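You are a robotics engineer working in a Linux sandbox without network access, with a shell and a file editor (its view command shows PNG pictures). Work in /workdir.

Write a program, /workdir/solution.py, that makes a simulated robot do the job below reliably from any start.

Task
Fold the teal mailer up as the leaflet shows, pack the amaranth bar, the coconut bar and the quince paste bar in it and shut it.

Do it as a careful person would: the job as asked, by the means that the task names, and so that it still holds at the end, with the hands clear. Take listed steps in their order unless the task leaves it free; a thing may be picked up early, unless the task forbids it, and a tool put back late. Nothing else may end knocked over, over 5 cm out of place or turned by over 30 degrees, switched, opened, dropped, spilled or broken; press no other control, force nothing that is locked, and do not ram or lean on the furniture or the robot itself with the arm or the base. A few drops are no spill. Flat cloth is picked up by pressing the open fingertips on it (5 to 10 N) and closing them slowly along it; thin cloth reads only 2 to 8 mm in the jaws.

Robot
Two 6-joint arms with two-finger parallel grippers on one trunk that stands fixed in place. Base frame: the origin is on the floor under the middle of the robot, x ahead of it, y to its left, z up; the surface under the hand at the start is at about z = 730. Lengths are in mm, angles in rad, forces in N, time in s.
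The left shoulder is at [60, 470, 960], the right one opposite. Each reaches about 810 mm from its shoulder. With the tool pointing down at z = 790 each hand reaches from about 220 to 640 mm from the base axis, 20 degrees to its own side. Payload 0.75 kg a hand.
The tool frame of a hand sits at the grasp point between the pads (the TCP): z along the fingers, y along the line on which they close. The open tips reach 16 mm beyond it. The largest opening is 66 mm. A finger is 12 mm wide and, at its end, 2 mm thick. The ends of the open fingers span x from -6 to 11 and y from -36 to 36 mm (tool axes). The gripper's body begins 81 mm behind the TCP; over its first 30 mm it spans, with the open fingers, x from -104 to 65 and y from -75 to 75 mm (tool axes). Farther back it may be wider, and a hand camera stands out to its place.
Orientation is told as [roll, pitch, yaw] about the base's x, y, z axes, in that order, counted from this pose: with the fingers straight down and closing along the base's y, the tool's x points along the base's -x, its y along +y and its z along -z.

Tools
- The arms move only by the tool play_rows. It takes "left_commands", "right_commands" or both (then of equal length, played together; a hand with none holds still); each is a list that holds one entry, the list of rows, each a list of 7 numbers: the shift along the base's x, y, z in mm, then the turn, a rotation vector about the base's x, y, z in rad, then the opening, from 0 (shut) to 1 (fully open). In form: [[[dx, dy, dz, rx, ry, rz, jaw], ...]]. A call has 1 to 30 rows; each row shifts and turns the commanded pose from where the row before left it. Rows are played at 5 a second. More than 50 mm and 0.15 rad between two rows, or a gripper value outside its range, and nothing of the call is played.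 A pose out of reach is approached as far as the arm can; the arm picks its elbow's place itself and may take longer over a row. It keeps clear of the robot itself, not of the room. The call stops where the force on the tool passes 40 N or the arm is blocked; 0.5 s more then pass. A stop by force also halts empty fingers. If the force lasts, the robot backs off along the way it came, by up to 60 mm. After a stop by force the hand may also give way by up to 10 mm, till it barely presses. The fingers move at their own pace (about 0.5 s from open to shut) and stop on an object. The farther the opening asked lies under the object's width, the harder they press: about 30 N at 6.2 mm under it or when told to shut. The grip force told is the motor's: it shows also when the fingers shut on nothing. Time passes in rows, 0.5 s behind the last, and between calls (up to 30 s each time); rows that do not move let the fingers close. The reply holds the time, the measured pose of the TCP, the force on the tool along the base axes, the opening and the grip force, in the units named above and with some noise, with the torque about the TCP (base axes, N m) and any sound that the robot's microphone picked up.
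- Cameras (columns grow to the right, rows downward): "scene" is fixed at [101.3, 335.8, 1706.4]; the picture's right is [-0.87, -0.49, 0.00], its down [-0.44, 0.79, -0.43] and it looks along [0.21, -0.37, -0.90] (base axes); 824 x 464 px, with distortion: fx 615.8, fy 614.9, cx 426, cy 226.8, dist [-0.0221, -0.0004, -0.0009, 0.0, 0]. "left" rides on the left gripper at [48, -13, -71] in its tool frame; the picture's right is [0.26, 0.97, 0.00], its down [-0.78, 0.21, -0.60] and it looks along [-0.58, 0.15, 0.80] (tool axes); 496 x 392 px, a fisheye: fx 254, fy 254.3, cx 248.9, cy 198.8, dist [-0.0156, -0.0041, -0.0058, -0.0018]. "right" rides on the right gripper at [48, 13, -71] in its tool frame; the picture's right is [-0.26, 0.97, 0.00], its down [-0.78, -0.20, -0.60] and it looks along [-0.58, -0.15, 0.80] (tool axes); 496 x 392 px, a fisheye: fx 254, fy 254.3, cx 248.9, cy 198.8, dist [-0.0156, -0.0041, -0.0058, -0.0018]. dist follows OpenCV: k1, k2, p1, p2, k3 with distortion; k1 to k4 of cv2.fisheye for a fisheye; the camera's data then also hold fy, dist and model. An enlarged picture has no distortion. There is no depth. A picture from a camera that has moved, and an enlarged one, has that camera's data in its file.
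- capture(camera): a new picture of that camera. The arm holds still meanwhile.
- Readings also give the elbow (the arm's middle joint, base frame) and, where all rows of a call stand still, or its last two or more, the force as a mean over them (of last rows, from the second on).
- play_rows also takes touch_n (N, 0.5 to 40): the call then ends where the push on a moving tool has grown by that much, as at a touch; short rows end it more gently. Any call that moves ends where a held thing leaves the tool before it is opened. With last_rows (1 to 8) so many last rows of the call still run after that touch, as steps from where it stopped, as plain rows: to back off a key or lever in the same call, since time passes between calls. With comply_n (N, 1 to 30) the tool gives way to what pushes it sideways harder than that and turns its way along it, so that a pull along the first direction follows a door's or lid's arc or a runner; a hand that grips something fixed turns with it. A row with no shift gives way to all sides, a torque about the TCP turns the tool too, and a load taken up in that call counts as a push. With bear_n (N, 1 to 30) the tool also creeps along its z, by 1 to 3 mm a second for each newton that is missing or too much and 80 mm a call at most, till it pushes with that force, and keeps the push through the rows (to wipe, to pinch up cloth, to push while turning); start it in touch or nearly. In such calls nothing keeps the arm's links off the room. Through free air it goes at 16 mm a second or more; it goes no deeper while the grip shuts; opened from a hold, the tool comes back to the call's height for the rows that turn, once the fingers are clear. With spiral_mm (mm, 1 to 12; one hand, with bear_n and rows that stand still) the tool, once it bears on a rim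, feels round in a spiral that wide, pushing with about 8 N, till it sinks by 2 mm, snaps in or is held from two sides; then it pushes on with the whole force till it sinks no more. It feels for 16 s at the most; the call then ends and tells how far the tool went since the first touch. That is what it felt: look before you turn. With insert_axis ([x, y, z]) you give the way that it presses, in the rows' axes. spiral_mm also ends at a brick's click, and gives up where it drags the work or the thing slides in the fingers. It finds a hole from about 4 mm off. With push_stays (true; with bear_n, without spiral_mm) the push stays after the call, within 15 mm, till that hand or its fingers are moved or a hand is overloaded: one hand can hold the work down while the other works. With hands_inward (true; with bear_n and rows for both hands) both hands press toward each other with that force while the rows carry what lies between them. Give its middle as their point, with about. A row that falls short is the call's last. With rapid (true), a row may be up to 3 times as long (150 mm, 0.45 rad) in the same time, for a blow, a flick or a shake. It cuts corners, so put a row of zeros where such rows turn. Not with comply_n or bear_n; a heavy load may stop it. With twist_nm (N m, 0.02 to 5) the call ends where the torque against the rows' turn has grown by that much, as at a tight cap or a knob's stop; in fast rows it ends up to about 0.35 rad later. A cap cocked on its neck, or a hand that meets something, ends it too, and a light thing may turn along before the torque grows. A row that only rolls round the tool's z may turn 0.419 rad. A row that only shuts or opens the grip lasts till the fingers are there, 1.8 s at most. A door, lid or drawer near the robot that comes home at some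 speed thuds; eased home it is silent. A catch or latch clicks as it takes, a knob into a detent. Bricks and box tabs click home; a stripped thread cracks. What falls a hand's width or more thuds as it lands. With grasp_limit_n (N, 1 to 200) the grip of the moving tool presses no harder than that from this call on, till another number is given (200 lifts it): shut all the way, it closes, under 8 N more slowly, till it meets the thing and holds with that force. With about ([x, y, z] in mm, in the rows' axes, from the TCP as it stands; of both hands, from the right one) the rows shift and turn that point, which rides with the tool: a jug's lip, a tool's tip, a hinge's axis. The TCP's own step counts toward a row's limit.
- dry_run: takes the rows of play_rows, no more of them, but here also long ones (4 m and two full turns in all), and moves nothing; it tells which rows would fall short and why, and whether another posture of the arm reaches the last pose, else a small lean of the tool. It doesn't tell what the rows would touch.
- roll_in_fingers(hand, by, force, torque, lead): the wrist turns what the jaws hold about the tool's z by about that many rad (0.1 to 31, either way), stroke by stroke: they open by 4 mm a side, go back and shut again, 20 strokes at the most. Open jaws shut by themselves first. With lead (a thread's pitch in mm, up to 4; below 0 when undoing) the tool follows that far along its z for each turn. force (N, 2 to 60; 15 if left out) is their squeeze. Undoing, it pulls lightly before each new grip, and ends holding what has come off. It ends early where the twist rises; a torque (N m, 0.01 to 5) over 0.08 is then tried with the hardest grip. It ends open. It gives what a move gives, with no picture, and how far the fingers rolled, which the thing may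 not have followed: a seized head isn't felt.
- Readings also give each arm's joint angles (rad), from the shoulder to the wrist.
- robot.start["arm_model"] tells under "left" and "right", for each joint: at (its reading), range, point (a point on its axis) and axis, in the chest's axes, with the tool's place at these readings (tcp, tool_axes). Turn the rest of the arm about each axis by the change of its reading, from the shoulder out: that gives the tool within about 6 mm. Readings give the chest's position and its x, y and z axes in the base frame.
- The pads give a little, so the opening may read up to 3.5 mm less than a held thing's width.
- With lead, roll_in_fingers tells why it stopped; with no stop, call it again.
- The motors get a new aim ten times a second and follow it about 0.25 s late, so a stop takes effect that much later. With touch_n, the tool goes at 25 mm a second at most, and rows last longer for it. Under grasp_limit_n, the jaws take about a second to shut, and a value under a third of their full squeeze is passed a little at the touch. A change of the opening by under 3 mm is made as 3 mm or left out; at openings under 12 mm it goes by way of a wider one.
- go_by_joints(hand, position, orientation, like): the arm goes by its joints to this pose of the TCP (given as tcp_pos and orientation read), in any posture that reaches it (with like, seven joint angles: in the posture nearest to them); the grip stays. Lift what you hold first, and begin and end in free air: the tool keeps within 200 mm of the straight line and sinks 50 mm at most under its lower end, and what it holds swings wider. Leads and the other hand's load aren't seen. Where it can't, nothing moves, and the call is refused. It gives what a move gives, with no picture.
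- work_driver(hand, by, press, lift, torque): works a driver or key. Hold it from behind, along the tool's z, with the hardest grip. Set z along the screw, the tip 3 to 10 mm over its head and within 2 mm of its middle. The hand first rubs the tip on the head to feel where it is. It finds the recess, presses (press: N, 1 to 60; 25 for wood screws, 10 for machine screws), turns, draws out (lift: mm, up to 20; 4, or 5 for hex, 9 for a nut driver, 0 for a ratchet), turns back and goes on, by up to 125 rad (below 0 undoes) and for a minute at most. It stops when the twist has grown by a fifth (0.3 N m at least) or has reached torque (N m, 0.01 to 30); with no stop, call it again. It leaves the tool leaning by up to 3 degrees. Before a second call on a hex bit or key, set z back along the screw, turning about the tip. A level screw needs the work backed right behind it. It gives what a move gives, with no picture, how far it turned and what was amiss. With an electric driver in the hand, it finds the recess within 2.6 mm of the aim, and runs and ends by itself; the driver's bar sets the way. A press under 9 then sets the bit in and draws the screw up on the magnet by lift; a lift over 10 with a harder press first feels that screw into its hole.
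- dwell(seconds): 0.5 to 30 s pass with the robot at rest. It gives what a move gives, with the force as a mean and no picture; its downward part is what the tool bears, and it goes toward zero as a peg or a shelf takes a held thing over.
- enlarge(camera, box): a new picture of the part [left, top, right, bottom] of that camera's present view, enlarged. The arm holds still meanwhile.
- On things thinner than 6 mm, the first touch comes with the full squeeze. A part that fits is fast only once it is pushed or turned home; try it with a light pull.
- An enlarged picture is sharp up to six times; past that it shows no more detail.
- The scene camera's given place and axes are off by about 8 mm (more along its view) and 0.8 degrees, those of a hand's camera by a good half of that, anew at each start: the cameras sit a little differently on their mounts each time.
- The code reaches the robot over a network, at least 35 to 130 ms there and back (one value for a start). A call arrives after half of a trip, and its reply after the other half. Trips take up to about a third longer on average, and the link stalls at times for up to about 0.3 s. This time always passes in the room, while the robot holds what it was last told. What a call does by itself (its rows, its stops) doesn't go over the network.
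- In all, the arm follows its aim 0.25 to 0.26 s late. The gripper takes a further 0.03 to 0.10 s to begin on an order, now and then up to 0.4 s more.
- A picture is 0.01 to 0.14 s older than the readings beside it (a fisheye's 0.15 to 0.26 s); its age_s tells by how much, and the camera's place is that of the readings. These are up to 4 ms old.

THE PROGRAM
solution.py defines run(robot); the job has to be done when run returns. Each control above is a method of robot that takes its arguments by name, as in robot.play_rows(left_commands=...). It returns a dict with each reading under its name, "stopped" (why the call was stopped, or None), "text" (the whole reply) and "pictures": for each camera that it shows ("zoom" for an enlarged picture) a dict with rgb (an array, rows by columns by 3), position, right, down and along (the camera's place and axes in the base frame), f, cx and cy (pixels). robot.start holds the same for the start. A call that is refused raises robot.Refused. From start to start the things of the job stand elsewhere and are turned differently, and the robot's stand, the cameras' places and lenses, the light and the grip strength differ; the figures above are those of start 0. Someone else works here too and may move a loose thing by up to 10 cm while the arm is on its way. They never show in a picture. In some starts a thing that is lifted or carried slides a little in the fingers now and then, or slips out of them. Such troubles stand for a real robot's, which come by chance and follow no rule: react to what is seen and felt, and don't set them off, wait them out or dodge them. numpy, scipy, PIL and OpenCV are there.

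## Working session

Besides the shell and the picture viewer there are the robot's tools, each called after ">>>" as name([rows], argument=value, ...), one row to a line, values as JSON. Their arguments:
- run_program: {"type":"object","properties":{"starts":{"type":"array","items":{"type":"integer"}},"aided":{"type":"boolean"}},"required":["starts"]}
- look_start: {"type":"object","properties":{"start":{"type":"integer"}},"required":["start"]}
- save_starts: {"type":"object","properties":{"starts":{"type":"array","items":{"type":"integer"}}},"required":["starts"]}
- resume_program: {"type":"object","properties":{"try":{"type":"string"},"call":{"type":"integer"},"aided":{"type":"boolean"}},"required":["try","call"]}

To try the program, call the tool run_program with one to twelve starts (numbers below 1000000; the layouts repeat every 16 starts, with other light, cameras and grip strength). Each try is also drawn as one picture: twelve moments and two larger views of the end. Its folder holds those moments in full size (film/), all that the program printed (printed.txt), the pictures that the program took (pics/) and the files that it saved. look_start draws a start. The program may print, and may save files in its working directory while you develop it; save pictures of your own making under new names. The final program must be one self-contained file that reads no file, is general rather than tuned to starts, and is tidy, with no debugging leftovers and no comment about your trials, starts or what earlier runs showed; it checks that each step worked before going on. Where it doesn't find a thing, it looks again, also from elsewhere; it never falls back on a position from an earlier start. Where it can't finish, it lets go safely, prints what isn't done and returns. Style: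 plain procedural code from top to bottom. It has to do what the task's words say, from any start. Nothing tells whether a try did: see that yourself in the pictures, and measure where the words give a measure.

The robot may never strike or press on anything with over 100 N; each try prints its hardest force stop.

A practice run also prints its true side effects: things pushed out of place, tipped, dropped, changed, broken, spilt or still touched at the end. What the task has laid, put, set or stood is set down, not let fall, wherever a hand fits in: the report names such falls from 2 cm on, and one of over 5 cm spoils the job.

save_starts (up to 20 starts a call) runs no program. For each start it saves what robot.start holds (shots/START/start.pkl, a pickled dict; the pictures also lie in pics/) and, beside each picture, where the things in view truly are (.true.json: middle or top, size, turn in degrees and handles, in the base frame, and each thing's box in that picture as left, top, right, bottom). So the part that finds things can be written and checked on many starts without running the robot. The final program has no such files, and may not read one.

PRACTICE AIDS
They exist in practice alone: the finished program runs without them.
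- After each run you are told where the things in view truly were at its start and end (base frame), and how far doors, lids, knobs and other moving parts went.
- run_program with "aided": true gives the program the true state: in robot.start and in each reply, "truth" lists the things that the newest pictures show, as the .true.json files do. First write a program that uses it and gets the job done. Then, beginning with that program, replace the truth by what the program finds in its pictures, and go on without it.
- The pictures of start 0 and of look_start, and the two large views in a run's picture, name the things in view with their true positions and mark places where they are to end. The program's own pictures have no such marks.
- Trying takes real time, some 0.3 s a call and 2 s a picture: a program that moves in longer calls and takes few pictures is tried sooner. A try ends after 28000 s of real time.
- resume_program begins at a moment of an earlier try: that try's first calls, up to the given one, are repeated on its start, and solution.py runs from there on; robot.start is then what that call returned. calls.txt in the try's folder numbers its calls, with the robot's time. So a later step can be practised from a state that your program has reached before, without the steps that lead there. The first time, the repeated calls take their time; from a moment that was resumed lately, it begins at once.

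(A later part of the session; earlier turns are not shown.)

```bash
cd /workdir; wc -l src/*.py dev/*.py; cat src/a_geom.py src/b_arm.py
```

```text
   167 src/a_geom.py
   243 src/b_arm.py
   237 src/c_see.py
   237 src/d_track.py
   100 src/e_drag.py
   204 src/f_fold.py
   233 src/g_sides.py
   108 src/h_lid.py
   114 src/i_bars.py
   263 src/j_pack.py
    73 src/k_main.py
     8 dev/b0.py
    19 dev/b1.py
    66 dev/base.py
    74 dev/dry.py
    15 dev/e1.py
    19 dev/e10.py
    14 dev/e2.py
    21 dev/e3.py
    10 dev/e4.py
    18 dev/e5.py
    15 dev/e6.py
    17 dev/e7.py
    24 dev/e8.py
    20 dev/e9.py
     4 dev/ed.py
    42 dev/exp.py
     2 dev/f1.py
    67 dev/f10.py
    62 dev/f11.py
    28 dev/f12.py
    44 dev/f13.py
    15 dev/f14.py
    20 dev/f15.py
    18 dev/f16.py
    26 dev/f17.py
    14 dev/f18.py
    34 dev/f2.py
    33 dev/f3.py
    38 dev/f4.py
    31 dev/f5.py
    45 dev/f6.py
    32 dev/f7.py
    19 dev/f8.py
    32 dev/f9.py
    21 dev/g1.py
    15 dev/h1.py
    37 dev/hand.py
    76 dev/harness.py
    28 dev/kin.py
    13 dev/lay.py
     4 dev/lib.py
    15 dev/lib2.py
    77 dev/model.py
    13 dev/mont.py
   134 dev/mot.py
    47 dev/mot2.py
     7 dev/opt.py
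    15 dev/p1.py
    12 dev/p10.py
    18 dev/p11.py
    23 dev/p2.py
    10 dev/p3.py
    16 dev/p4.py
    19 dev/p5.py
    13 dev/p6.py
    16 dev/p7.py
    13 dev/p8.py
    10 dev/p9.py
    12 dev/pic.py
    36 dev/pk.py
    63 dev/pl.py
    49 dev/pl2.py
    21 dev/rect.py
    21 dev/rect2.py
    23 dev/sweep.py
    14 dev/t1.py
    14 dev/t10.py
    17 dev/t11.py
    17 dev/t2.py
    56 dev/t3.py
    14 dev/t4.py
    22 dev/t5.py
     5 dev/t6.py
    11 dev/t7.py
    29 dev/t8.py
    10 dev/t9.py
     9 dev/u1.py
    21 dev/u2.py
     6 dev/u3.py
    31 dev/u4.py
    39 dev/v1.py
     5 dev/v2.py
     9 dev/v3.py
    16 dev/w1.py
  4147 total
import time
from itertools import chain, product
from types import SimpleNamespace

import cv2
import numpy as np
from scipy.optimize import least_squares
from scipy.spatial.transform import Rotation

LEFT, RIGHT = 'left', 'right'
SIDE = {LEFT: 1, RIGHT: -1}
OTHER = {LEFT: RIGHT, RIGHT: LEFT}
UP = np.array([0., 0., 1.])

world = SimpleNamespace()                       # robot, newest reply, scene camera, who holds what
box = SimpleNamespace()                         # the mailer's place and crease angles
arms = {hand: SimpleNamespace() for hand in SIDE}


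class Amiss(Exception):
    """A step has not gone as planned."""


# ---------------------------------------------------------------- geometry

def unit(v):
    return np.asarray(v, float) / np.linalg.norm(v)


def turn_by(vector):
    return cv2.Rodrigues(np.asarray(vector, float))[0]


def turn_of(matrix):
    return Rotation.from_matrix(matrix).as_rotvec()


def about_y(angle):
    c, s = np.cos(angle), np.sin(angle)
    return np.array([[c, 0, s], [0, 1, 0], [-s, 0, c]])


def about_z(angle):
    c, s = np.cos(angle), np.sin(angle)
    return np.array([[c, -s, 0], [s, c, 0], [0, 0, 1]])


def heading(matrix):
    return np.arctan2(matrix[1, 0], matrix[0, 0])


def inside(polygon, points):
    a, b = polygon[None], np.roll(polygon, -1, 0)[None]
    x, y = points[:, :1], points[:, 1:2]
    cut = a[..., 0] + (b[..., 0] - a[..., 0]) * (y - a[..., 1]) / (b[..., 1] - a[..., 1] + 1e-9)
    return (((a[..., 1] > y) != (b[..., 1] > y)) & (x < cut)).sum(1) % 2 == 1


# ---------------------------------------------------------------- the mailer
# The mailer's frame lies in the middle of its floor: x to the right wall, y to the lid, z up.

HALF_CARD = 1.5


def mailer_panels():
    """Each panel's parent, a point on its crease, the crease's direction and its flat outline."""
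    def mirrored(half):
        return half + [(-x, y) for x, y in half[::-1]]

    table = {
        'floor': (None, (0, 0), (0, 0), mirrored([(83.3, -51.5), (83.3, 51.5)])),
        'front': ('floor', (0, -51.5), (-1, 0), mirrored(
            [(1, -99.2), (6, -100.8), (9.4, -104.4), (11.2, -110.1), (80.3, -110.1), (80.3, -51.5)])),
        'back': ('floor', (0, 51.5), (1, 0), mirrored([(80.3, 51.5), (80.3, 110.6)])),
        'lid': ('back', (0, 110.6), (1, 0), mirrored([(72.6, 110.6), (72.6, 210)])),
        'tuck': ('lid', (0, 210), (1, 0), mirrored(
            [(67.5, 210), (67.5, 241.4), (65.9, 249.3), (61, 256.6), (54.2, 261.2), (45.7, 262.9)]))}
    for hand, side in SIDE.items():
        for name, parent, crease, outline in (
                ('outer', 'floor', 83.3,
                 [(83.3, -51.6), (89, -53), (142.4, -53), (142.4, 53), (89, 53), (83.3, 51.6)]),
                ('top', hand + ' outer', 142.4, [(142.4, -48.7), (149.2, -48.4), (149.2, 48.4), (142.4, 48.7)]),
                ('inner', hand + ' top', 149.2, [(149.2, -48.4), (205.6, -45.5), (205.6, 45.5), (149.2, 48.4)]),
                ('front ear', 'front', 79.9,
                 [(79.9, -108), (101.8, -106.8), (127, -92.4), (127, -59), (122.8, -54.7), (79.9, -54.7)]),
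                ('back ear', 'back', 79.9,
                 [(79.9, 54.7), (122.8, 54.7), (127, 59), (127, 92.4), (101.8, 106.8), (79.9, 108)]),
                ('wing', 'lid', 72.1,
                 [(72.1, 113.4), (80, 114.4), (85.8, 116.7), (96.6, 123.6), (105.8, 132.6), (114, 143),
                  (121.9, 155.6), (121.9, 186), (72.1, 204.2)])):
            table[f'{hand} {name}'] = (parent, (-side * crease, 0), (0, side),
                                       [(-side * x, y) for x, y in outline][::-side])
    return {name: SimpleNamespace(parent=parent, pivot=np.array([*pivot, 0.]), axis=np.array([*axis, 0.]),
                                  outline=np.array(outline, float))
            for name, (parent, pivot, axis, outline) in table.items()}


PANELS = mailer_panels()


def panel_frames(angles):
    """Turn and shift that bring each panel from the flat blank to its folded place."""
    frames = {None: (np.eye(3), np.zeros(3))}
    for name, panel in PANELS.items():
        fold = turn_by(panel.axis * np.radians(angles.get(name, 0)))
        turn, shift = frames[panel.parent]
        frames[name] = (turn @ fold, turn @ (panel.pivot - fold @ panel.pivot) + shift)
    del frames[None]
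    return frames


def edge_samples():
    """Points along the rims of both faces of all panels: their panel's number, place and direction."""
    found = []
    for number, panel in enumerate(PANELS.values()):
        steps = np.roll(panel.outline, -1, 0) - panel.outline
        beyond = panel.outline + steps / 2 + [.8 * unit([y, -x]) for x, y in steps]
        panel.creased = np.any([inside(other.outline, beyond) for other in PANELS.values()], 0)
        for start, step in zip(panel.outline, steps):
            count = int(np.linalg.norm(step) / 4.5)
            found += [(number, *(start + step * (i + .5) / count), face, *unit(step), 0)
                      for i in range(count) for face in (-HALF_CARD, HALF_CARD)]
    found = np.array(found)
    return found[:, 0].astype(int), found[:, 1:4], found[:, 4:7]


EDGE_PANEL, EDGE_POINT, EDGE_ALONG = edge_samples()


def at(x, y, z):
    """A point of the mailer's frame in the base frame."""
    return box.centre + box.turn @ [x, y, z]


def table_height():
    return box.centre[2] - HALF_CARD


def in_box(point):
    return (point - box.centre) @ box.turn


def on_panel(name, point, angles=None):
    """Where a point of the flat blank is now, or would be with some crease angles changed."""
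    turn, shift = panel_frames({**box.angles, **(angles or {})})[name]
    return at(*(turn @ np.asarray(point, float) + shift))


def tilt(lean, toward):
    side = np.radians(toward)
    return turn_by(np.radians(lean) * np.array([-np.sin(side), np.cos(side), 0]))


def leaning(lean, toward, spin):
    """Fingers down, the camera on the side `spin`, the wrist leant to the side `toward` (degrees)."""
    return tilt(lean, toward) @ about_z(np.radians(spin)) @ np.diag([1., -1, -1])


def tool(hand, lean, toward, spin, second_lean=(0, 0)):
    """The same in the mailer's frame, and then leant to another side: told for the right hand, mirrored for the left."""
    turn = tilt(*second_lean) @ leaning(lean, toward, spin)
    return box.turn @ (turn if hand == RIGHT else np.diag([-1, 1, 1]) @ turn @ np.diag([1, -1, 1]))


def own(hand, x, y, z=0.):
    """A point told for the right hand's half of the mailer, in this hand's half."""
    return np.array([-SIDE[hand] * x, y, z], float)

# ---------------------------------------------------------------- the arms

DOWN = np.diag([-1., 1., -1.])                  # the tool's axes at orientation zero
TIP = np.array([3.5, 0, 17.3])                  # between the fingers' ends, in the tool frame
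OPENING = 66.
LINKS = np.array([(0, 0, 0), (60, 0, 300), (0, 0, 0), (0, 0, 300), (0, 0, 0), (0, 0, 200.)])
STIFFNESS = np.array([240, 265, 227, 60, 80, 20.])              # N m per rad
FRICTION = np.array([3.5, 17.3, 7.8, 4.6, 4.9, 5.8]) * 1e-3     # how far a moving joint trails for it
SHOULDER_STOP, ELBOW_STRAIGHT = 1.215, .3
HAND_BODY = [((-36, -92, -200), (36, 92, -62)), ((-128, -45, -200), (78, 45, -60))]    # with a margin, in the tool frame
OPEN_FINGERS = [((-32, -62, -90), (32, 62, 0))]
ERROR_SPREAD = np.array([.02, .02, .02, .04, .04, .04, 4, 4, 3, 1.5, 1.5, 1.5])


def shoulder(hand):
    return np.array([60., 470 * SIDE[hand], 960])


def forward(hand, joints):
    place, turn = shoulder(hand), np.eye(3)
    for number, (angle, link) in enumerate(zip(joints, LINKS)):
        turn = turn @ (about_y(angle) if number in (1, 2, 4) else about_z(-SIDE[hand] * angle))
        place = place + turn @ link
    return place, turn


def inverse(hand, place, turn, near=None):
    """The joint angles for a pose of the TCP, or None out of reach."""
    side, upper, bend = SIDE[hand], np.hypot(60, 300), np.arctan2(60, 300)
    wrist = place - 200 * turn[:, 2] - shoulder(hand)
    span = np.linalg.norm(wrist)
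    if span > upper + 299.5:
        return None
    swing = np.arctan2(wrist[1], wrist[0])
    lift = (np.arctan2(np.hypot(*wrist[:2]), wrist[2]) - bend
            - np.arccos(np.clip((upper ** 2 + span ** 2 - 300 ** 2) / (2 * upper * span), -1, 1)))
    elbow = np.pi + bend - np.arccos(np.clip((upper ** 2 + 300 ** 2 - span ** 2) / (600 * upper), -1, 1))
    rest = (about_z(swing) @ about_y(lift + elbow)).T @ turn
    postures = [np.array([-side * swing, lift, elbow, -side * np.arctan2(g * rest[1, 2], g * rest[0, 2]),
                          g * np.arccos(np.clip(rest[2, 2], -1, 1)),
                          -side * np.arctan2(g * rest[2, 1], -g * rest[2, 0])]) for g in (1, -1)]
    return postures[0] if near is None else min(postures, key=lambda q: np.abs(q - near)[3:5].sum())


def take_in(reply):
    world.reply = reply
    world.clicks += 'heard: click' in reply['text']


def read_pose(hand):
    reply = world.reply
    return (np.array(reply[hand + '_tcp_pos'], float),
            Rotation.from_euler('xyz', reply[hand + '_orientation']).as_matrix() @ DOWN)


def read_joints(hand):
    told = np.delete(np.array(world.reply[hand + '_joint angles'], float), 2)
    exact = inverse(hand, *read_pose(hand), told)
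    return told if exact is None else exact


def tip_at(hand, joints, errors=None):
    """The fingertips' true pose at these readings, given the arm's measured errors."""
    errors = arms[hand].errors if errors is None else errors
    place, turn = forward(hand, joints + errors[:6])
    return place + errors[6:9] + turn @ (errors[9:] + TIP), turn


def tip_pose(hand, joints=None):
    place, turn = tip_at(hand, read_joints(hand) if joints is None else joints)
    return place + arms[hand].offset, turn


def joints_for(hand, tip, turn, near=None):
    arm = arms[hand]
    joints = inverse(hand, tip - arm.offset - arm.errors[6:9] - turn @ (arm.errors[9:] + TIP), turn, near)
    if joints is None or joints[1] - arm.errors[1] > SHOULDER_STOP or joints[2] - arm.errors[2] < ELBOW_STRAIGHT:
        raise Amiss(f'a place is out of the {hand} arm\'s reach')
    return joints - arm.errors[:6]


def giving(joints, work):
    """How far the soft joints give under the load whose work (N m) at a posture is `work`."""
    return np.array([work(joints + nudge) - work(joints) for nudge in 1e-5 * np.eye(6)]) / 1e-5 / STIFFNESS


def leads(hand, joints):
    """How far the command has to be ahead of each joint, when it rises and when it falls."""
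    def weight(q):
        place, turn = forward(hand, q)
        return 3.01 * np.cos(q[1]) - .6 * np.sin(q[1]) + .00525 * place[2] - .606 * turn[2, 2] - .019 * turn[2, 0]

    sag = giving(joints, weight)
    return sag + np.outer([1, -1], FRICTION + .22 * np.abs(sag)) + arms[hand].extra_leads


def trail(hand):
    """How far the commanded joints are ahead of the read ones."""
    joints = read_joints(hand)
    commanded = inverse(hand, *arms[hand].command, joints)
    return leads(hand, joints).mean(0) if commanded is None else commanded - joints


def anchor(hand):
    """Plan on from where the arm has really got to, without load."""
    arm = arms[hand]
    arm.joints = arm.aim = read_joints(hand)
    arm.travelled, arm.push = np.zeros(6), np.zeros(3)
    rising, falling = leads(hand, arm.joints)
    arm.slack = np.clip((trail(hand) - falling) / (rising - falling), 0, 1)


def row_to(hand, joints, jaw, push):
    """The rows to one posture: each joint's command is led by its friction, its sag and the push."""
    arm = arms[hand]
    aim = joints + (giving(joints, lambda q: tip_at(hand, q)[0] @ push / 1000) if push.any() else 0)
    change = aim - arm.aim
    moves = np.abs(change) > .0012
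    arm.slack = np.where(moves, change > 0, arm.slack)
    arm.travelled = np.where(moves, change + arm.travelled * (change * arm.travelled > 0), arm.travelled)
    rising, falling = leads(hand, joints)
    place, turn = forward(hand, aim + falling + arm.slack * (rising - falling))
    shift, twist = place - arm.command[0], turn_of(turn @ arm.command[1].T)
    count = int(max(np.linalg.norm(shift) / 48, np.linalg.norm(twist) / .145)) + 1
    arm.command, arm.aim = (place, turn), np.where(moves, aim, arm.aim)
    arm.joints, arm.jaw, arm.push = joints, jaw, push
    return [[*map(float, shift / count), *map(float, twist / count), float(jaw)]] * count


def rows_to(hand, tip=None, turn=None, jaw=None, push=None, step=10):
    """Rows straight from the planned pose to a new one; what isn't given is kept."""
    arm, rows = arms[hand], []
    (old_tip, old_turn), old_jaw, old_push = tip_pose(hand, arm.joints), arm.jaw, arm.push
    arm.turn = arm.turn if turn is None else turn
    shift = np.zeros(3) if tip is None else tip - old_tip
    twist = turn_of(arm.turn @ old_turn.T)
    opening = 0 if jaw is None else jaw - old_jaw
    load = np.zeros(3) if push is None else push - old_push
    count = int(max(np.linalg.norm(shift) / step, 130 * np.linalg.norm(twist) / step, np.linalg.norm(load) / 4.1)) + 1
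    for part in np.arange(1, count + 1) / count:
        joints = joints_for(hand, old_tip + shift * part, turn_by(twist * part) @ old_turn, arm.joints)
        rows += row_to(hand, joints, np.clip(old_jaw + opening * part, 0, 1), old_push + load * part)
    return rows


def command_outright(hand, joints):
    """Go to these joint angles; after it the commanded pose is known, whatever it was before."""
    arm = arms[hand]
    arm.command = forward(hand, joints)
    take_in(world.robot.go_by_joints(
        hand=hand, position=arm.command[0].tolist(), like=np.insert(joints, 2, 0).tolist(),
        orientation=Rotation.from_matrix(arm.command[1] @ DOWN).as_euler('xyz').tolist()))
    anchor(hand)


def resync(hand):
    """After a stop or another call that has changed the commanded pose by itself."""
    command_outright(hand, read_joints(hand) + leads(hand, read_joints(hand)).mean(0))


def play(rows, **options):
    """Play the rows of one hand or both."""
    length = max(map(len, rows.values()))
    rows = {hand: part + [[0.] * 6 + part[-1][6:]] * (length - len(part)) for hand, part in rows.items()}
    for first in range(0, length, 30):
        take_in(world.robot.play_rows(
            **{hand + '_commands': [part[first:first + 30]] for hand, part in rows.items()}, **options))
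        if world.reply['stopped'] or 'out of reach' in world.reply['text']:
            raise Amiss(f'a move was cut short ({world.reply["stopped"] or "out of reach"})')


def move(hand, *tips, **how):
    play({hand: [row for tip in tips or [None] for row in rows_to(hand, tip, **how)]})


def set_jaw(hand, jaw, **options):
    """Open or shut the fingers where they are."""
    arms[hand].jaw = jaw
    play({hand: [[0.] * 6 + [float(jaw)]] * 3}, **options)


def learn_leads(hand):
    """After a move through free air: how far each joint has trailed in the direction that it went."""
    arm, behind = arms[hand], trail(hand)
    rising = arm.travelled > 0
    miss = np.clip(behind - np.where(rising, *leads(hand, arm.joints)), -.012, .012) * (np.abs(arm.travelled) > .015)
    arm.extra_leads = arm.extra_leads + miss * np.where([rising, ~rising], .5, .1)
    anchor(hand)


def place_tip(hand, tip, turn=None, jaw=None, tries=2, step=15):
    """Straight through free air, and once more if the tip isn't there."""
    for _ in range(tries):
        anchor(hand)
        move(hand, tip, turn=turn, jaw=jaw, step=step)
        learn_leads(hand)
        if np.linalg.norm(tip_pose(hand)[0] - tip) < 1:
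            break


def rows_by_joints(hand, tip, turn, jaw):
    arm = arms[hand]
    anchor(hand)
    start, goal = arm.joints, joints_for(hand, tip, turn)
    count = int(max(np.linalg.norm(tip - tip_pose(hand)[0]) / 40, np.abs(goal - start).max() / .13)) + 1
    arm.turn = turn
    return [row for i in range(count)
            for row in row_to(hand, start + (goal - start) * (i + 1) / count, arm.jaw if jaw is None else jaw, arm.push)]


def travel(hand, tip, turn, jaw=None):
    """A long way through free air, straight in the joints."""
    travel_both({hand: (tip, turn, jaw)})


def travel_both(goals):
    play({hand: rows_by_joints(hand, *goal) for hand, goal in goals.items()})
    for hand in goals:
        learn_leads(hand)


def touch_down(hand, point, force):
    """Lower the tip onto a level face at this point and press; the height at which it stands."""
    play({hand: rows_to(hand, point, step=6) + rows_to(hand, push=-force * UP)})
    return tip_pose(hand)[0][2]


def lift(hand, height, step=20):
    anchor(hand)
    move(hand, tip_pose(hand)[0] + height * UP, step=step)


def draw_back(hand, length, step=20):
    """Leave along the fingers' own line."""
    anchor(hand)
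    tip, turn = tip_pose(hand)
    move(hand, tip - length * turn[:, 2], step=step)


def wait(seconds):
    take_in(world.robot.dwell(seconds=seconds))
```

```bash
cd /workdir; cat src/f_fold.py; cat dev/g1.py; cat dev/harness.py
```

```text
# ---------------------------------------------------------------- fingers on panels

def toe(turn, jaw):
    """From between the fingers' ends to the lowest corner of the lower finger."""
    corners = np.array([(x, y * (jaw * OPENING / 2 + .5), 0) for x in (-5, 5) for y in (-1, 1)]) @ turn.T
    weights = np.exp(2 * (corners[:, 2].min() - corners[:, 2]))
    return weights @ corners / weights.sum()


def hold(hand, spot, turn, force):
    """Press the shut fingertips on a flat part of the mailer."""
    travel(hand, at(*own(hand, *spot)) - 95 * turn[:, 2], turn, 0)
    look(hand)
    point = at(*own(hand, *spot, HALF_CARD))
    place_tip(hand, point - 9 * turn[:, 2], tries=1)
    touch_down(hand, point - toe(turn, 0), force)


def panel_axes(panel, angles):
    """The directions from a panel's crease to its far edge, and out of its inner face."""
    frame = box.turn @ panel_frames({**box.angles, **angles})[panel][0]
    return frame @ np.cross(UP, PANELS[panel].axis), frame[:, 2]


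def toe_to_edge(hand, panel, edge, force):
    """Set the lower finger on the table outside an edge and slide it in till it pushes on the edge."""
    arm, out = arms[hand], box.turn @ np.cross(UP, PANELS[panel].axis)
    reach, foot = toe(arm.turn, arm.jaw), np.array([*on_panel(panel, edge)[:2], table_height()])
    place_tip(hand, foot + 8 * out + 8 * UP - reach)
    arm.offset = arm.offset + (foot[2] - reach[2] - touch_down(hand, foot + 8 * out - reach, 2.5)) * UP
    play({hand: rows_to(hand, push=-6 * UP) + rows_to(hand, foot - reach, push=-2.5 * out - 6 * UP, step=4)
          + rows_to(hand, push=-force * out - 6 * UP)})


def prise(hand, creases, panel, edge, top, force):
    """Push on a flat panel's edge and carry it up; once it has slipped off, it stays a little raised."""
    toe_to_edge(hand, panel, edge, force)
    reach, rows = toe(arms[hand].turn, arms[hand].jaw), []
    for part in np.linspace(0, 1, 7)[1:]:
        angles = {crease: part * top / len(creases) for crease in creases}
        tip, (out, normal) = on_panel(panel, edge, angles) - reach, panel_axes(panel, angles)
        rows += rows_to(hand, tip, push=force * (.2 * part * normal - (1 + .3 * part) * out), step=6)
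    play({hand: rows})
    shot(hand, 'prising')  #D
    move(hand, tip + 12 * (out - normal), push=np.zeros(3), step=14)
    shot(hand, 'prised')  #D


def behind(hand, panel, edge, angles, depth):
    """Where the fingertips are when the lower finger reaches `depth` behind a panel's edge."""
    arm, (out, normal) = arms[hand], panel_axes(panel, angles)
    along = out * (arm.turn[:, 2] @ out) + normal * (arm.turn[:, 2] @ normal)
    point = on_panel(panel, edge, angles) + depth * (unit(along) if along @ normal < 0 else -out)
    return np.array([*point[:2], max(point[2], box.centre[2] + 1)]) - toe(arm.turn, arm.jaw)


def beside(hand, panel, edge, depth, gap):
    """The same for the panel as it is, but `gap` farther out."""
    return behind(hand, panel, edge, {}, depth) + gap * box.turn @ np.cross(UP, PANELS[panel].axis)


def swing(hand, panel, edge, poses, depths, force, step):
    """Lead the lower finger behind a panel's edge through these sets of crease angles."""
    play({hand: [row for angles, depth in zip(poses, np.broadcast_to(depths, len(poses)))
                 for row in rows_to(hand, behind(hand, panel, edge, angles, depth),
                                    push=force * panel_axes(panel, angles)[1], step=step)]})


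def touching(panel, point, angles, turn, gap=0, fingers=(-1, 1)):
    """Where a finger's end is, or both shut, when it lies against a panel's outside and ends over this point."""
    edges = np.array([(x, side * y, -up) for up in range(0, 64, 3) for side in fingers
                      for x in (-5 - .339 * up, 5 + .209 * up) for y in (.088 * up, 1 + .408 * up)])
    edges = edges @ turn.T @ box.turn @ panel_frames({**box.angles, **angles})[panel][0] + point
    over = edges[inside(PANELS[panel].outline, edges), 2]
    return on_panel(panel, point - (over.max(initial=0) + HALF_CARD + gap) * UP, angles)


# ---------------------------------------------------------------- the tuck flap, the front and the back

SPRING_BACK = .62                               # how much of a farther bend stays in a crease


def survey_edge(panel, edge, gap, height, crease, low, high, step):
    """Bring the right hand over a panel's edge, on its outside, and measure a crease from there."""
    place_tip(RIGHT, beside(RIGHT, panel, edge, 0, gap) + height * UP, tries=1, step=20)
    return measure(RIGHT, crease, low, high, step)


def crease_flap(name, edge, turn_at, prising, top, seconds, wanted):
    """With the right hand, prise a flap up and bend it over till it stays at the wanted angle."""
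    travel(RIGHT, on_panel(name, prising[0]) + 50 * UP - toe(turn_at(0), 1), turn_at(0), 1)
    angle = measure(RIGHT, name, 0, 100)
    for _ in range(8):
        if angle > wanted - 6:
            return
        if angle < 7:
            prise(RIGHT, [name], name, *prising)
            box.angles[name] = 10
            angle = survey_edge(name, edge, 12, 45, name, 0, 40, 2)
            continue
        arms[RIGHT].turn = turn_at(angle)
        if angle < 12:
            toe_to_edge(RIGHT, name, edge, 4)
        else:
            place_tip(RIGHT, beside(RIGHT, name, edge, 12, 8), tries=1)
        for part in np.array_split(np.linspace(angle + 8, top, 14), 2):
            arms[RIGHT].turn = turn_at(part[0])
            swing(RIGHT, name, edge, [{name: stop} for stop in part], 12, 4, 9)
        shot(RIGHT, 'bent')  #D
        wait(seconds)
        swing(RIGHT, name, edge - 2 * UP, [{name: stop} for stop in np.linspace(top - 10, wanted - 18, 6)], 10, 0, 14)
        lift(RIGHT, 45)
        box.angles[name] = wanted
        angle = measure(RIGHT, name, 0, 100)
        if angle > wanted / 2:
            top = min(top + (wanted - angle) / SPRING_BACK, 175)
    if angle < wanted - 6:
        raise Amiss(f'the {name} flap does not stay up')


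def crease_tuck():
    """Crease the tuck flap to just under square: so it will press on the front wall and hold the lid shut."""
    slide_to(TUCK_PLACE, FLAT_SPOTS)
    hold(LEFT, (-14, 133), tool(LEFT, 34, -20, -120), 16)
    turn, edge = tool(RIGHT, 28, 0, 180, (8, 90)), np.array([42, 262.9, -HALF_CARD])
    crease_flap('tuck', edge, lambda angle: turn, (edge - (19, 0, 0), 44, 9), 138, .5, 74)
    lift(LEFT, 40)


def lift_back():
    """Bend the back wall so far that the lid's end stays off the table."""
    slide_to(TUCK_PLACE, SIDE_SPOTS + [(0, 0)])
    hold(LEFT, (25, -4), tool(LEFT, 25, 0, -150), 14)
    turn, edge = tool(RIGHT, 25, 0, 180, (18, 90)), np.array([30, 211.4, -HALF_CARD])
    travel(RIGHT, on_panel('lid', edge) + box.turn @ [0, 26, 68] - toe(turn, 1), turn, 1)
    look(RIGHT)
    if box.angles.get('back', 0) < 4:
        prise(RIGHT, ['back'], 'lid', edge, 38, 4)
        box.angles['back'] = 7
    first = survey_edge('lid', edge, 20, 68, 'back', 0, 30, 2)
    move(RIGHT, beside(RIGHT, 'lid', edge, 0, 18), beside(RIGHT, 'lid', edge, 18, 14), step=14)
    angles = np.interp(range(9), [0, 4, 8], [first, first + 20, 70])
    swing(RIGHT, 'lid', edge, [{'back': angle, 'lid': min(10, angle - first)} for angle in angles], 18, 1.5, 14)
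    shot(RIGHT, 'bent')  #D
    swing(RIGHT, 'lid', edge, [{'back': angle} for angle in (60, 50, 42)], 18, 0, 25)
    lift(RIGHT, 50)
    box.angles['back'] = 26
    if measure(RIGHT, 'back', 0, 50, 2) < 17:
        raise Amiss('the back wall has not come up')
    lift(LEFT, 70)
    stand_aside()


def raise_front():
    slide_to(FRONT_PLACE, SIDE_SPOTS)
    hold(LEFT, (25, 35), tool(LEFT, 28, 15, -150), 15)
    move(LEFT, push=box.turn @ [0, -6, -15])
    edge = np.array([42, -110.1, -HALF_CARD])

    def turn_at(angle):
        return tool(RIGHT, 8, 0, 0, (14 if angle < 70 else 19, -90))

    crease_flap('front', edge, turn_at, (edge - (64, 0, 0), 42, 17), 138, 30, 85)
    lift(LEFT, 40)


def bend_back(turn, jaw, top, seconds):
    """Get the right hand behind the lid's end, lead it over till the back wall is at this angle, and let it return."""
    edge, first, lid = np.array([15, 211.4, -HALF_CARD]), box.angles['back'], box.angles.get('lid', 0)
    move(RIGHT, turn=turn, jaw=jaw)
    place_tip(RIGHT, beside(RIGHT, 'lid', edge, 18, 14) - 60 * turn[:, 2], tries=1)
    place_tip(RIGHT, beside(RIGHT, 'lid', edge, 18, 14 - 6 * jaw), tries=1)
    angles = np.linspace(first, top, int((top - first) / 8))
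    swing(RIGHT, 'lid', edge, [{'back': angle, 'lid': lid + min(10, (angle - first) / 3)} for angle in angles],
          np.interp(angles, [60, 110], [17, 26]), 1.5, 14)
    shot(RIGHT, 'bent')  #D
    for _ in range(2):
        wait(seconds / 2)
    rest = SPRING_BACK * (top - 14)
    swing(RIGHT, 'lid', edge - 2 * UP, [{'back': angle} for angle in np.linspace(top - 3, rest + 3, 6)], 18, 0, 20)
    lift(RIGHT, 60)
    box.angles['back'] = rest
    return measure(RIGHT, 'back', 20, 110, 3)


def raise_back():
    """Only a single finger gets behind the low lid; higher up, the tuck flap would jam between open fingers."""
    slide_to(FRONT_PLACE, SIDE_SPOTS)
    lift(LEFT, 50)
    hold(LEFT, (125, -10), tool(LEFT, 40, 0, 0), 14)
    turn = tool(RIGHT, 41, 0, 0, (8, 90))
    travel(RIGHT, at(110, 60, 190), turn, 1)
    travel(RIGHT, on_panel('lid', (15, 211, 0)) + box.turn @ [0, -25, -10] - 70 * turn[:, 2], turn)
    look(RIGHT)
    if box.angles['back'] < 42:
        bend_back(turn, 1, 92, 6)
    for top in (146, 151, 156):
        if bend_back(tool(RIGHT, 45, 0, 0, (8, 90)), 0, top, 40) > 72:
            stand_aside(RIGHT)
            lift(LEFT, 90)
            return
    raise Amiss('the back wall does not stay up')
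MAXAMISS = 2
V = {60: (8, 5), 28: (5, 36), 44: (4, 36), 76: (6, 36), 92: (200, 6), 108: (5, 10), 124: (200, 8)}
def griptest():
    limit, sq = V[START]; note('VARIANT', limit, sq); name = 'quince paste bar'
    def sq_(width):
        for i in range(3):
            t = world.reply['clock']
            try: set_jaw(LEFT, (width - sq) / OPENING, grasp_limit_n=limit)
            except Amiss: resync(LEFT); resync(RIGHT)
            note('   close', i, 'w', world.reply['left_width'], 'g', world.reply['left_gripper_force'], 'dt %.1f' % (world.reply['clock'] - t))
    globals()['squeeze'] = sq_
    for k in range(3):
        bars, table = find_bars(); turn = bar_turn(bars[name], 16)
        try:
            take_bar(name, bars[name], turn); lift(LEFT, 25, 12); wait(3); bar_shot(name, 'up'); set_down(world.taken_at[0])
        except Amiss as e: note('AMISS', e); clear_hands()
    note(TRUTH[name]); stand_aside()
def body(robot):
    begin(robot)
    if START in V: steps(0, 0); return griptest()
    steps(0, 6)

# ---- dev harness
import builtins, pickle, traceback, copy
np.set_printoptions(precision=1, suppress=True, linewidth=220)
_log = open('log.txt', 'w'); TRUTH = {}; REC = []; LEADLOG = []
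def note(*a): builtins.print(*a, file=_log, flush=True)
SHORT = {'back wall': 'back', 'front wall': 'front', 'lid': 'lid', 'tuck flap': 'tuck'}
for _h in SIDE:
    for _c, _d in (('outer wall', 'outer'), ('wall top', 'top'), ('inner wall', 'inner'), ('front ear', 'front ear'), ('back ear', 'back ear'), ('lid wing', 'wing')): SHORT[_h + ' ' + _c] = _h + ' ' + _d
def true_angles(): return {SHORT[k[12:]]: t['now'] for k, t in TRUTH.items() if 'now' in t and k[12:] in SHORT}
class Spy:
    def __init__(s, r, n=0):
        s.r, s.n, s.start, s.Refused = r, n, r.start, r.Refused; s.keep(r.start)
    def keep(s, r):
        for t in r.get('truth') or []: TRUTH[t['name']] = t
    def __getattr__(s, k):
        def f(**kw):
            s.n += 1; r = getattr(s.r, k)(**kw); s.keep(r)
            if k in ('capture', 'enlarge'):
                cam = kw['camera']
                try: pose = world.scene_camera if cam == 'scene' else hand_camera(cam)
                except Exception: pose = None
                REC.append(dict(n=s.n, kind=k, cam=cam, pose=pose, box=copy.deepcopy(vars(box)), truth=copy.deepcopy(TRUTH), fresh=[t['name'] for t in r.get('truth') or []], tips={h: tip_pose(h) for h in SIDE}, jaws={h: arms[h].jaw for h in SIDE}))
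            else:
                for l in r['text'].split('\n'):
                    if not l.startswith(('left', 'right', 'chest', 'clock', 'stops so')) and l.strip(): note('  TEXT', s.n, l[:200])
            return r
        return f
def short(a): return ' '.join(f"{''.join(w[0] for w in k.split()[:-1]).upper()}{k.split()[-1]}={v:.0f}" for k, v in a.items() if abs(v) > 1.5)
def brief(a): return ' '.join(f"{''.join(w[0] for w in k.split()[:-1]).upper()}{k.split()[-1]}={v:.0f}" for k, v in a.items())
def where():
    m = TRUTH.get('teal mailer'); return f"({m['centre'][0]:.0f},{m['centre'][1]:.0f},{m['yaw']:.0f},t{m['tilt']})" if m else ''
def changed(keys=()):
    a, told = true_angles(), vars(world).setdefault('told', {}); c = {k: v for k, v in a.items() if abs(v - told.get(k, 0)) > 1.5 or k in keys}; told.update(c); return brief(c)
def stamp(): return f'[{world.robot.n} t={world.reply["clock"]:.0f}]'
def tell(tag=''): note(stamp(), tag, f'est ({box.centre[0]:.0f},{box.centre[1]:.0f},{np.degrees(heading(box.turn)):.0f})', where(), changed())
def looked(hand, fitting, share, moved, angles):
    a = true_angles(); note(stamp(), ' look', hand[0], fitting, round(share, 2), np.round(moved).astype(int), where(), changed(), '| err', brief({k: angles.get(k, 0) - v for k, v in a.items() if abs(angles.get(k, 0) - v) > 5}))
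SHOTS = True
def shot(hand, tag, keys=()):
    if SHOTS: time.sleep(.2); world.robot.capture(camera=hand)
    note(stamp(), ' ', tag, changed(keys), where(), 'tip', np.round(in_box(tip_pose(hand)[0])).astype(int), 'miss', np.round((tip_pose(hand)[0] - tip_pose(hand, arms[hand].joints)[0]) @ box.turn).astype(int), 'F', np.round(np.array(world.reply[hand + '_ft_force']) @ box.turn).astype(int), 'w', world.reply[hand + '_width'])
def bar_true(name):
    t = TRUTH.get(name); return f"true {[round(v) for v in t['centre']]} {t['yaw']:.0f} t{t['tilt']}" if t else ''
def saw_bar(name, seen, mark): note(stamp(), ' saw', name[:3], *([np.round(seen[[0, 1, 3]]), round(np.degrees(seen[2]))] if mark else []), round(mark, 2), bar_true(name))
def bar_shot(name, tag):
    if SHOTS: time.sleep(.2); world.robot.capture(camera=LEFT)
    note(stamp(), ' ', name[:3], tag, bar_true(name), 'tip', np.round(tip_pose(LEFT)[0]), 'w', world.reply['left_width'], 'g', world.reply['left_gripper_force'], where(), changed())
class Halt(Exception): pass
MAXAMISS = 99
def amiss(goal, trouble):
    note(stamp(), 'AMISS', goal, '|', str(trouble)[:150], '| at', [f.name for f in traceback.extract_tb(trouble.__traceback__)][1:4]); world.amisses = vars(world).get('amisses', 0) + 1
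    if world.amisses > MAXAMISS: raise Halt()
def checkpoint(name):
    w = {k: v for k, v in vars(world).items() if k not in ('robot', 'reply', 'amisses')}
    pickle.dump(dict(world=w, box=vars(box), arms={h: vars(a) for h, a in arms.items()}, n=world.robot.n, truth=TRUTH), open(name + '.pkl', 'wb')); note('CHECKPOINT', name, 'after call', world.robot.n, 'clock', world.reply['clock'])
def resume(robot, path):
    d = pickle.load(open('/workdir/runs/' + path + '.pkl', 'rb')); TRUTH.update(d['truth'])
    vars(world).update(d['world']); vars(box).update(d['box'])
    for h in arms: vars(arms[h]).update(d['arms'][h])
    world.robot, world.reply = robot, robot.start; robot.n = d['n']
def steps(first=0, last=99):
    for i, step in list(enumerate(STEPS))[first:last + 1]:
        note('STEP', i, step[0])
        if not attempt(*step): return note('FAILED', i)
        checkpoint(f's{i + 1}')
    note('END', stamp(), where(), short(true_angles()))
def run(robot):
    try: body(Spy(robot))
    except Halt: note('HALTED')
    except Exception: note(traceback.format_exc())
    finally: pickle.dump(REC, open('rec.pkl', 'wb'))
import os
START = int(os.getcwd().split('start')[-1].split('_')[0])
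def cheat():
    m = TRUTH['teal mailer']; box.centre = np.array([*m['centre'][:2], box.centre[2]]); box.turn = about_z(np.radians(m['yaw'])); box.angles = {k: v for k, v in true_angles().items() if abs(v) > 1.5}
```

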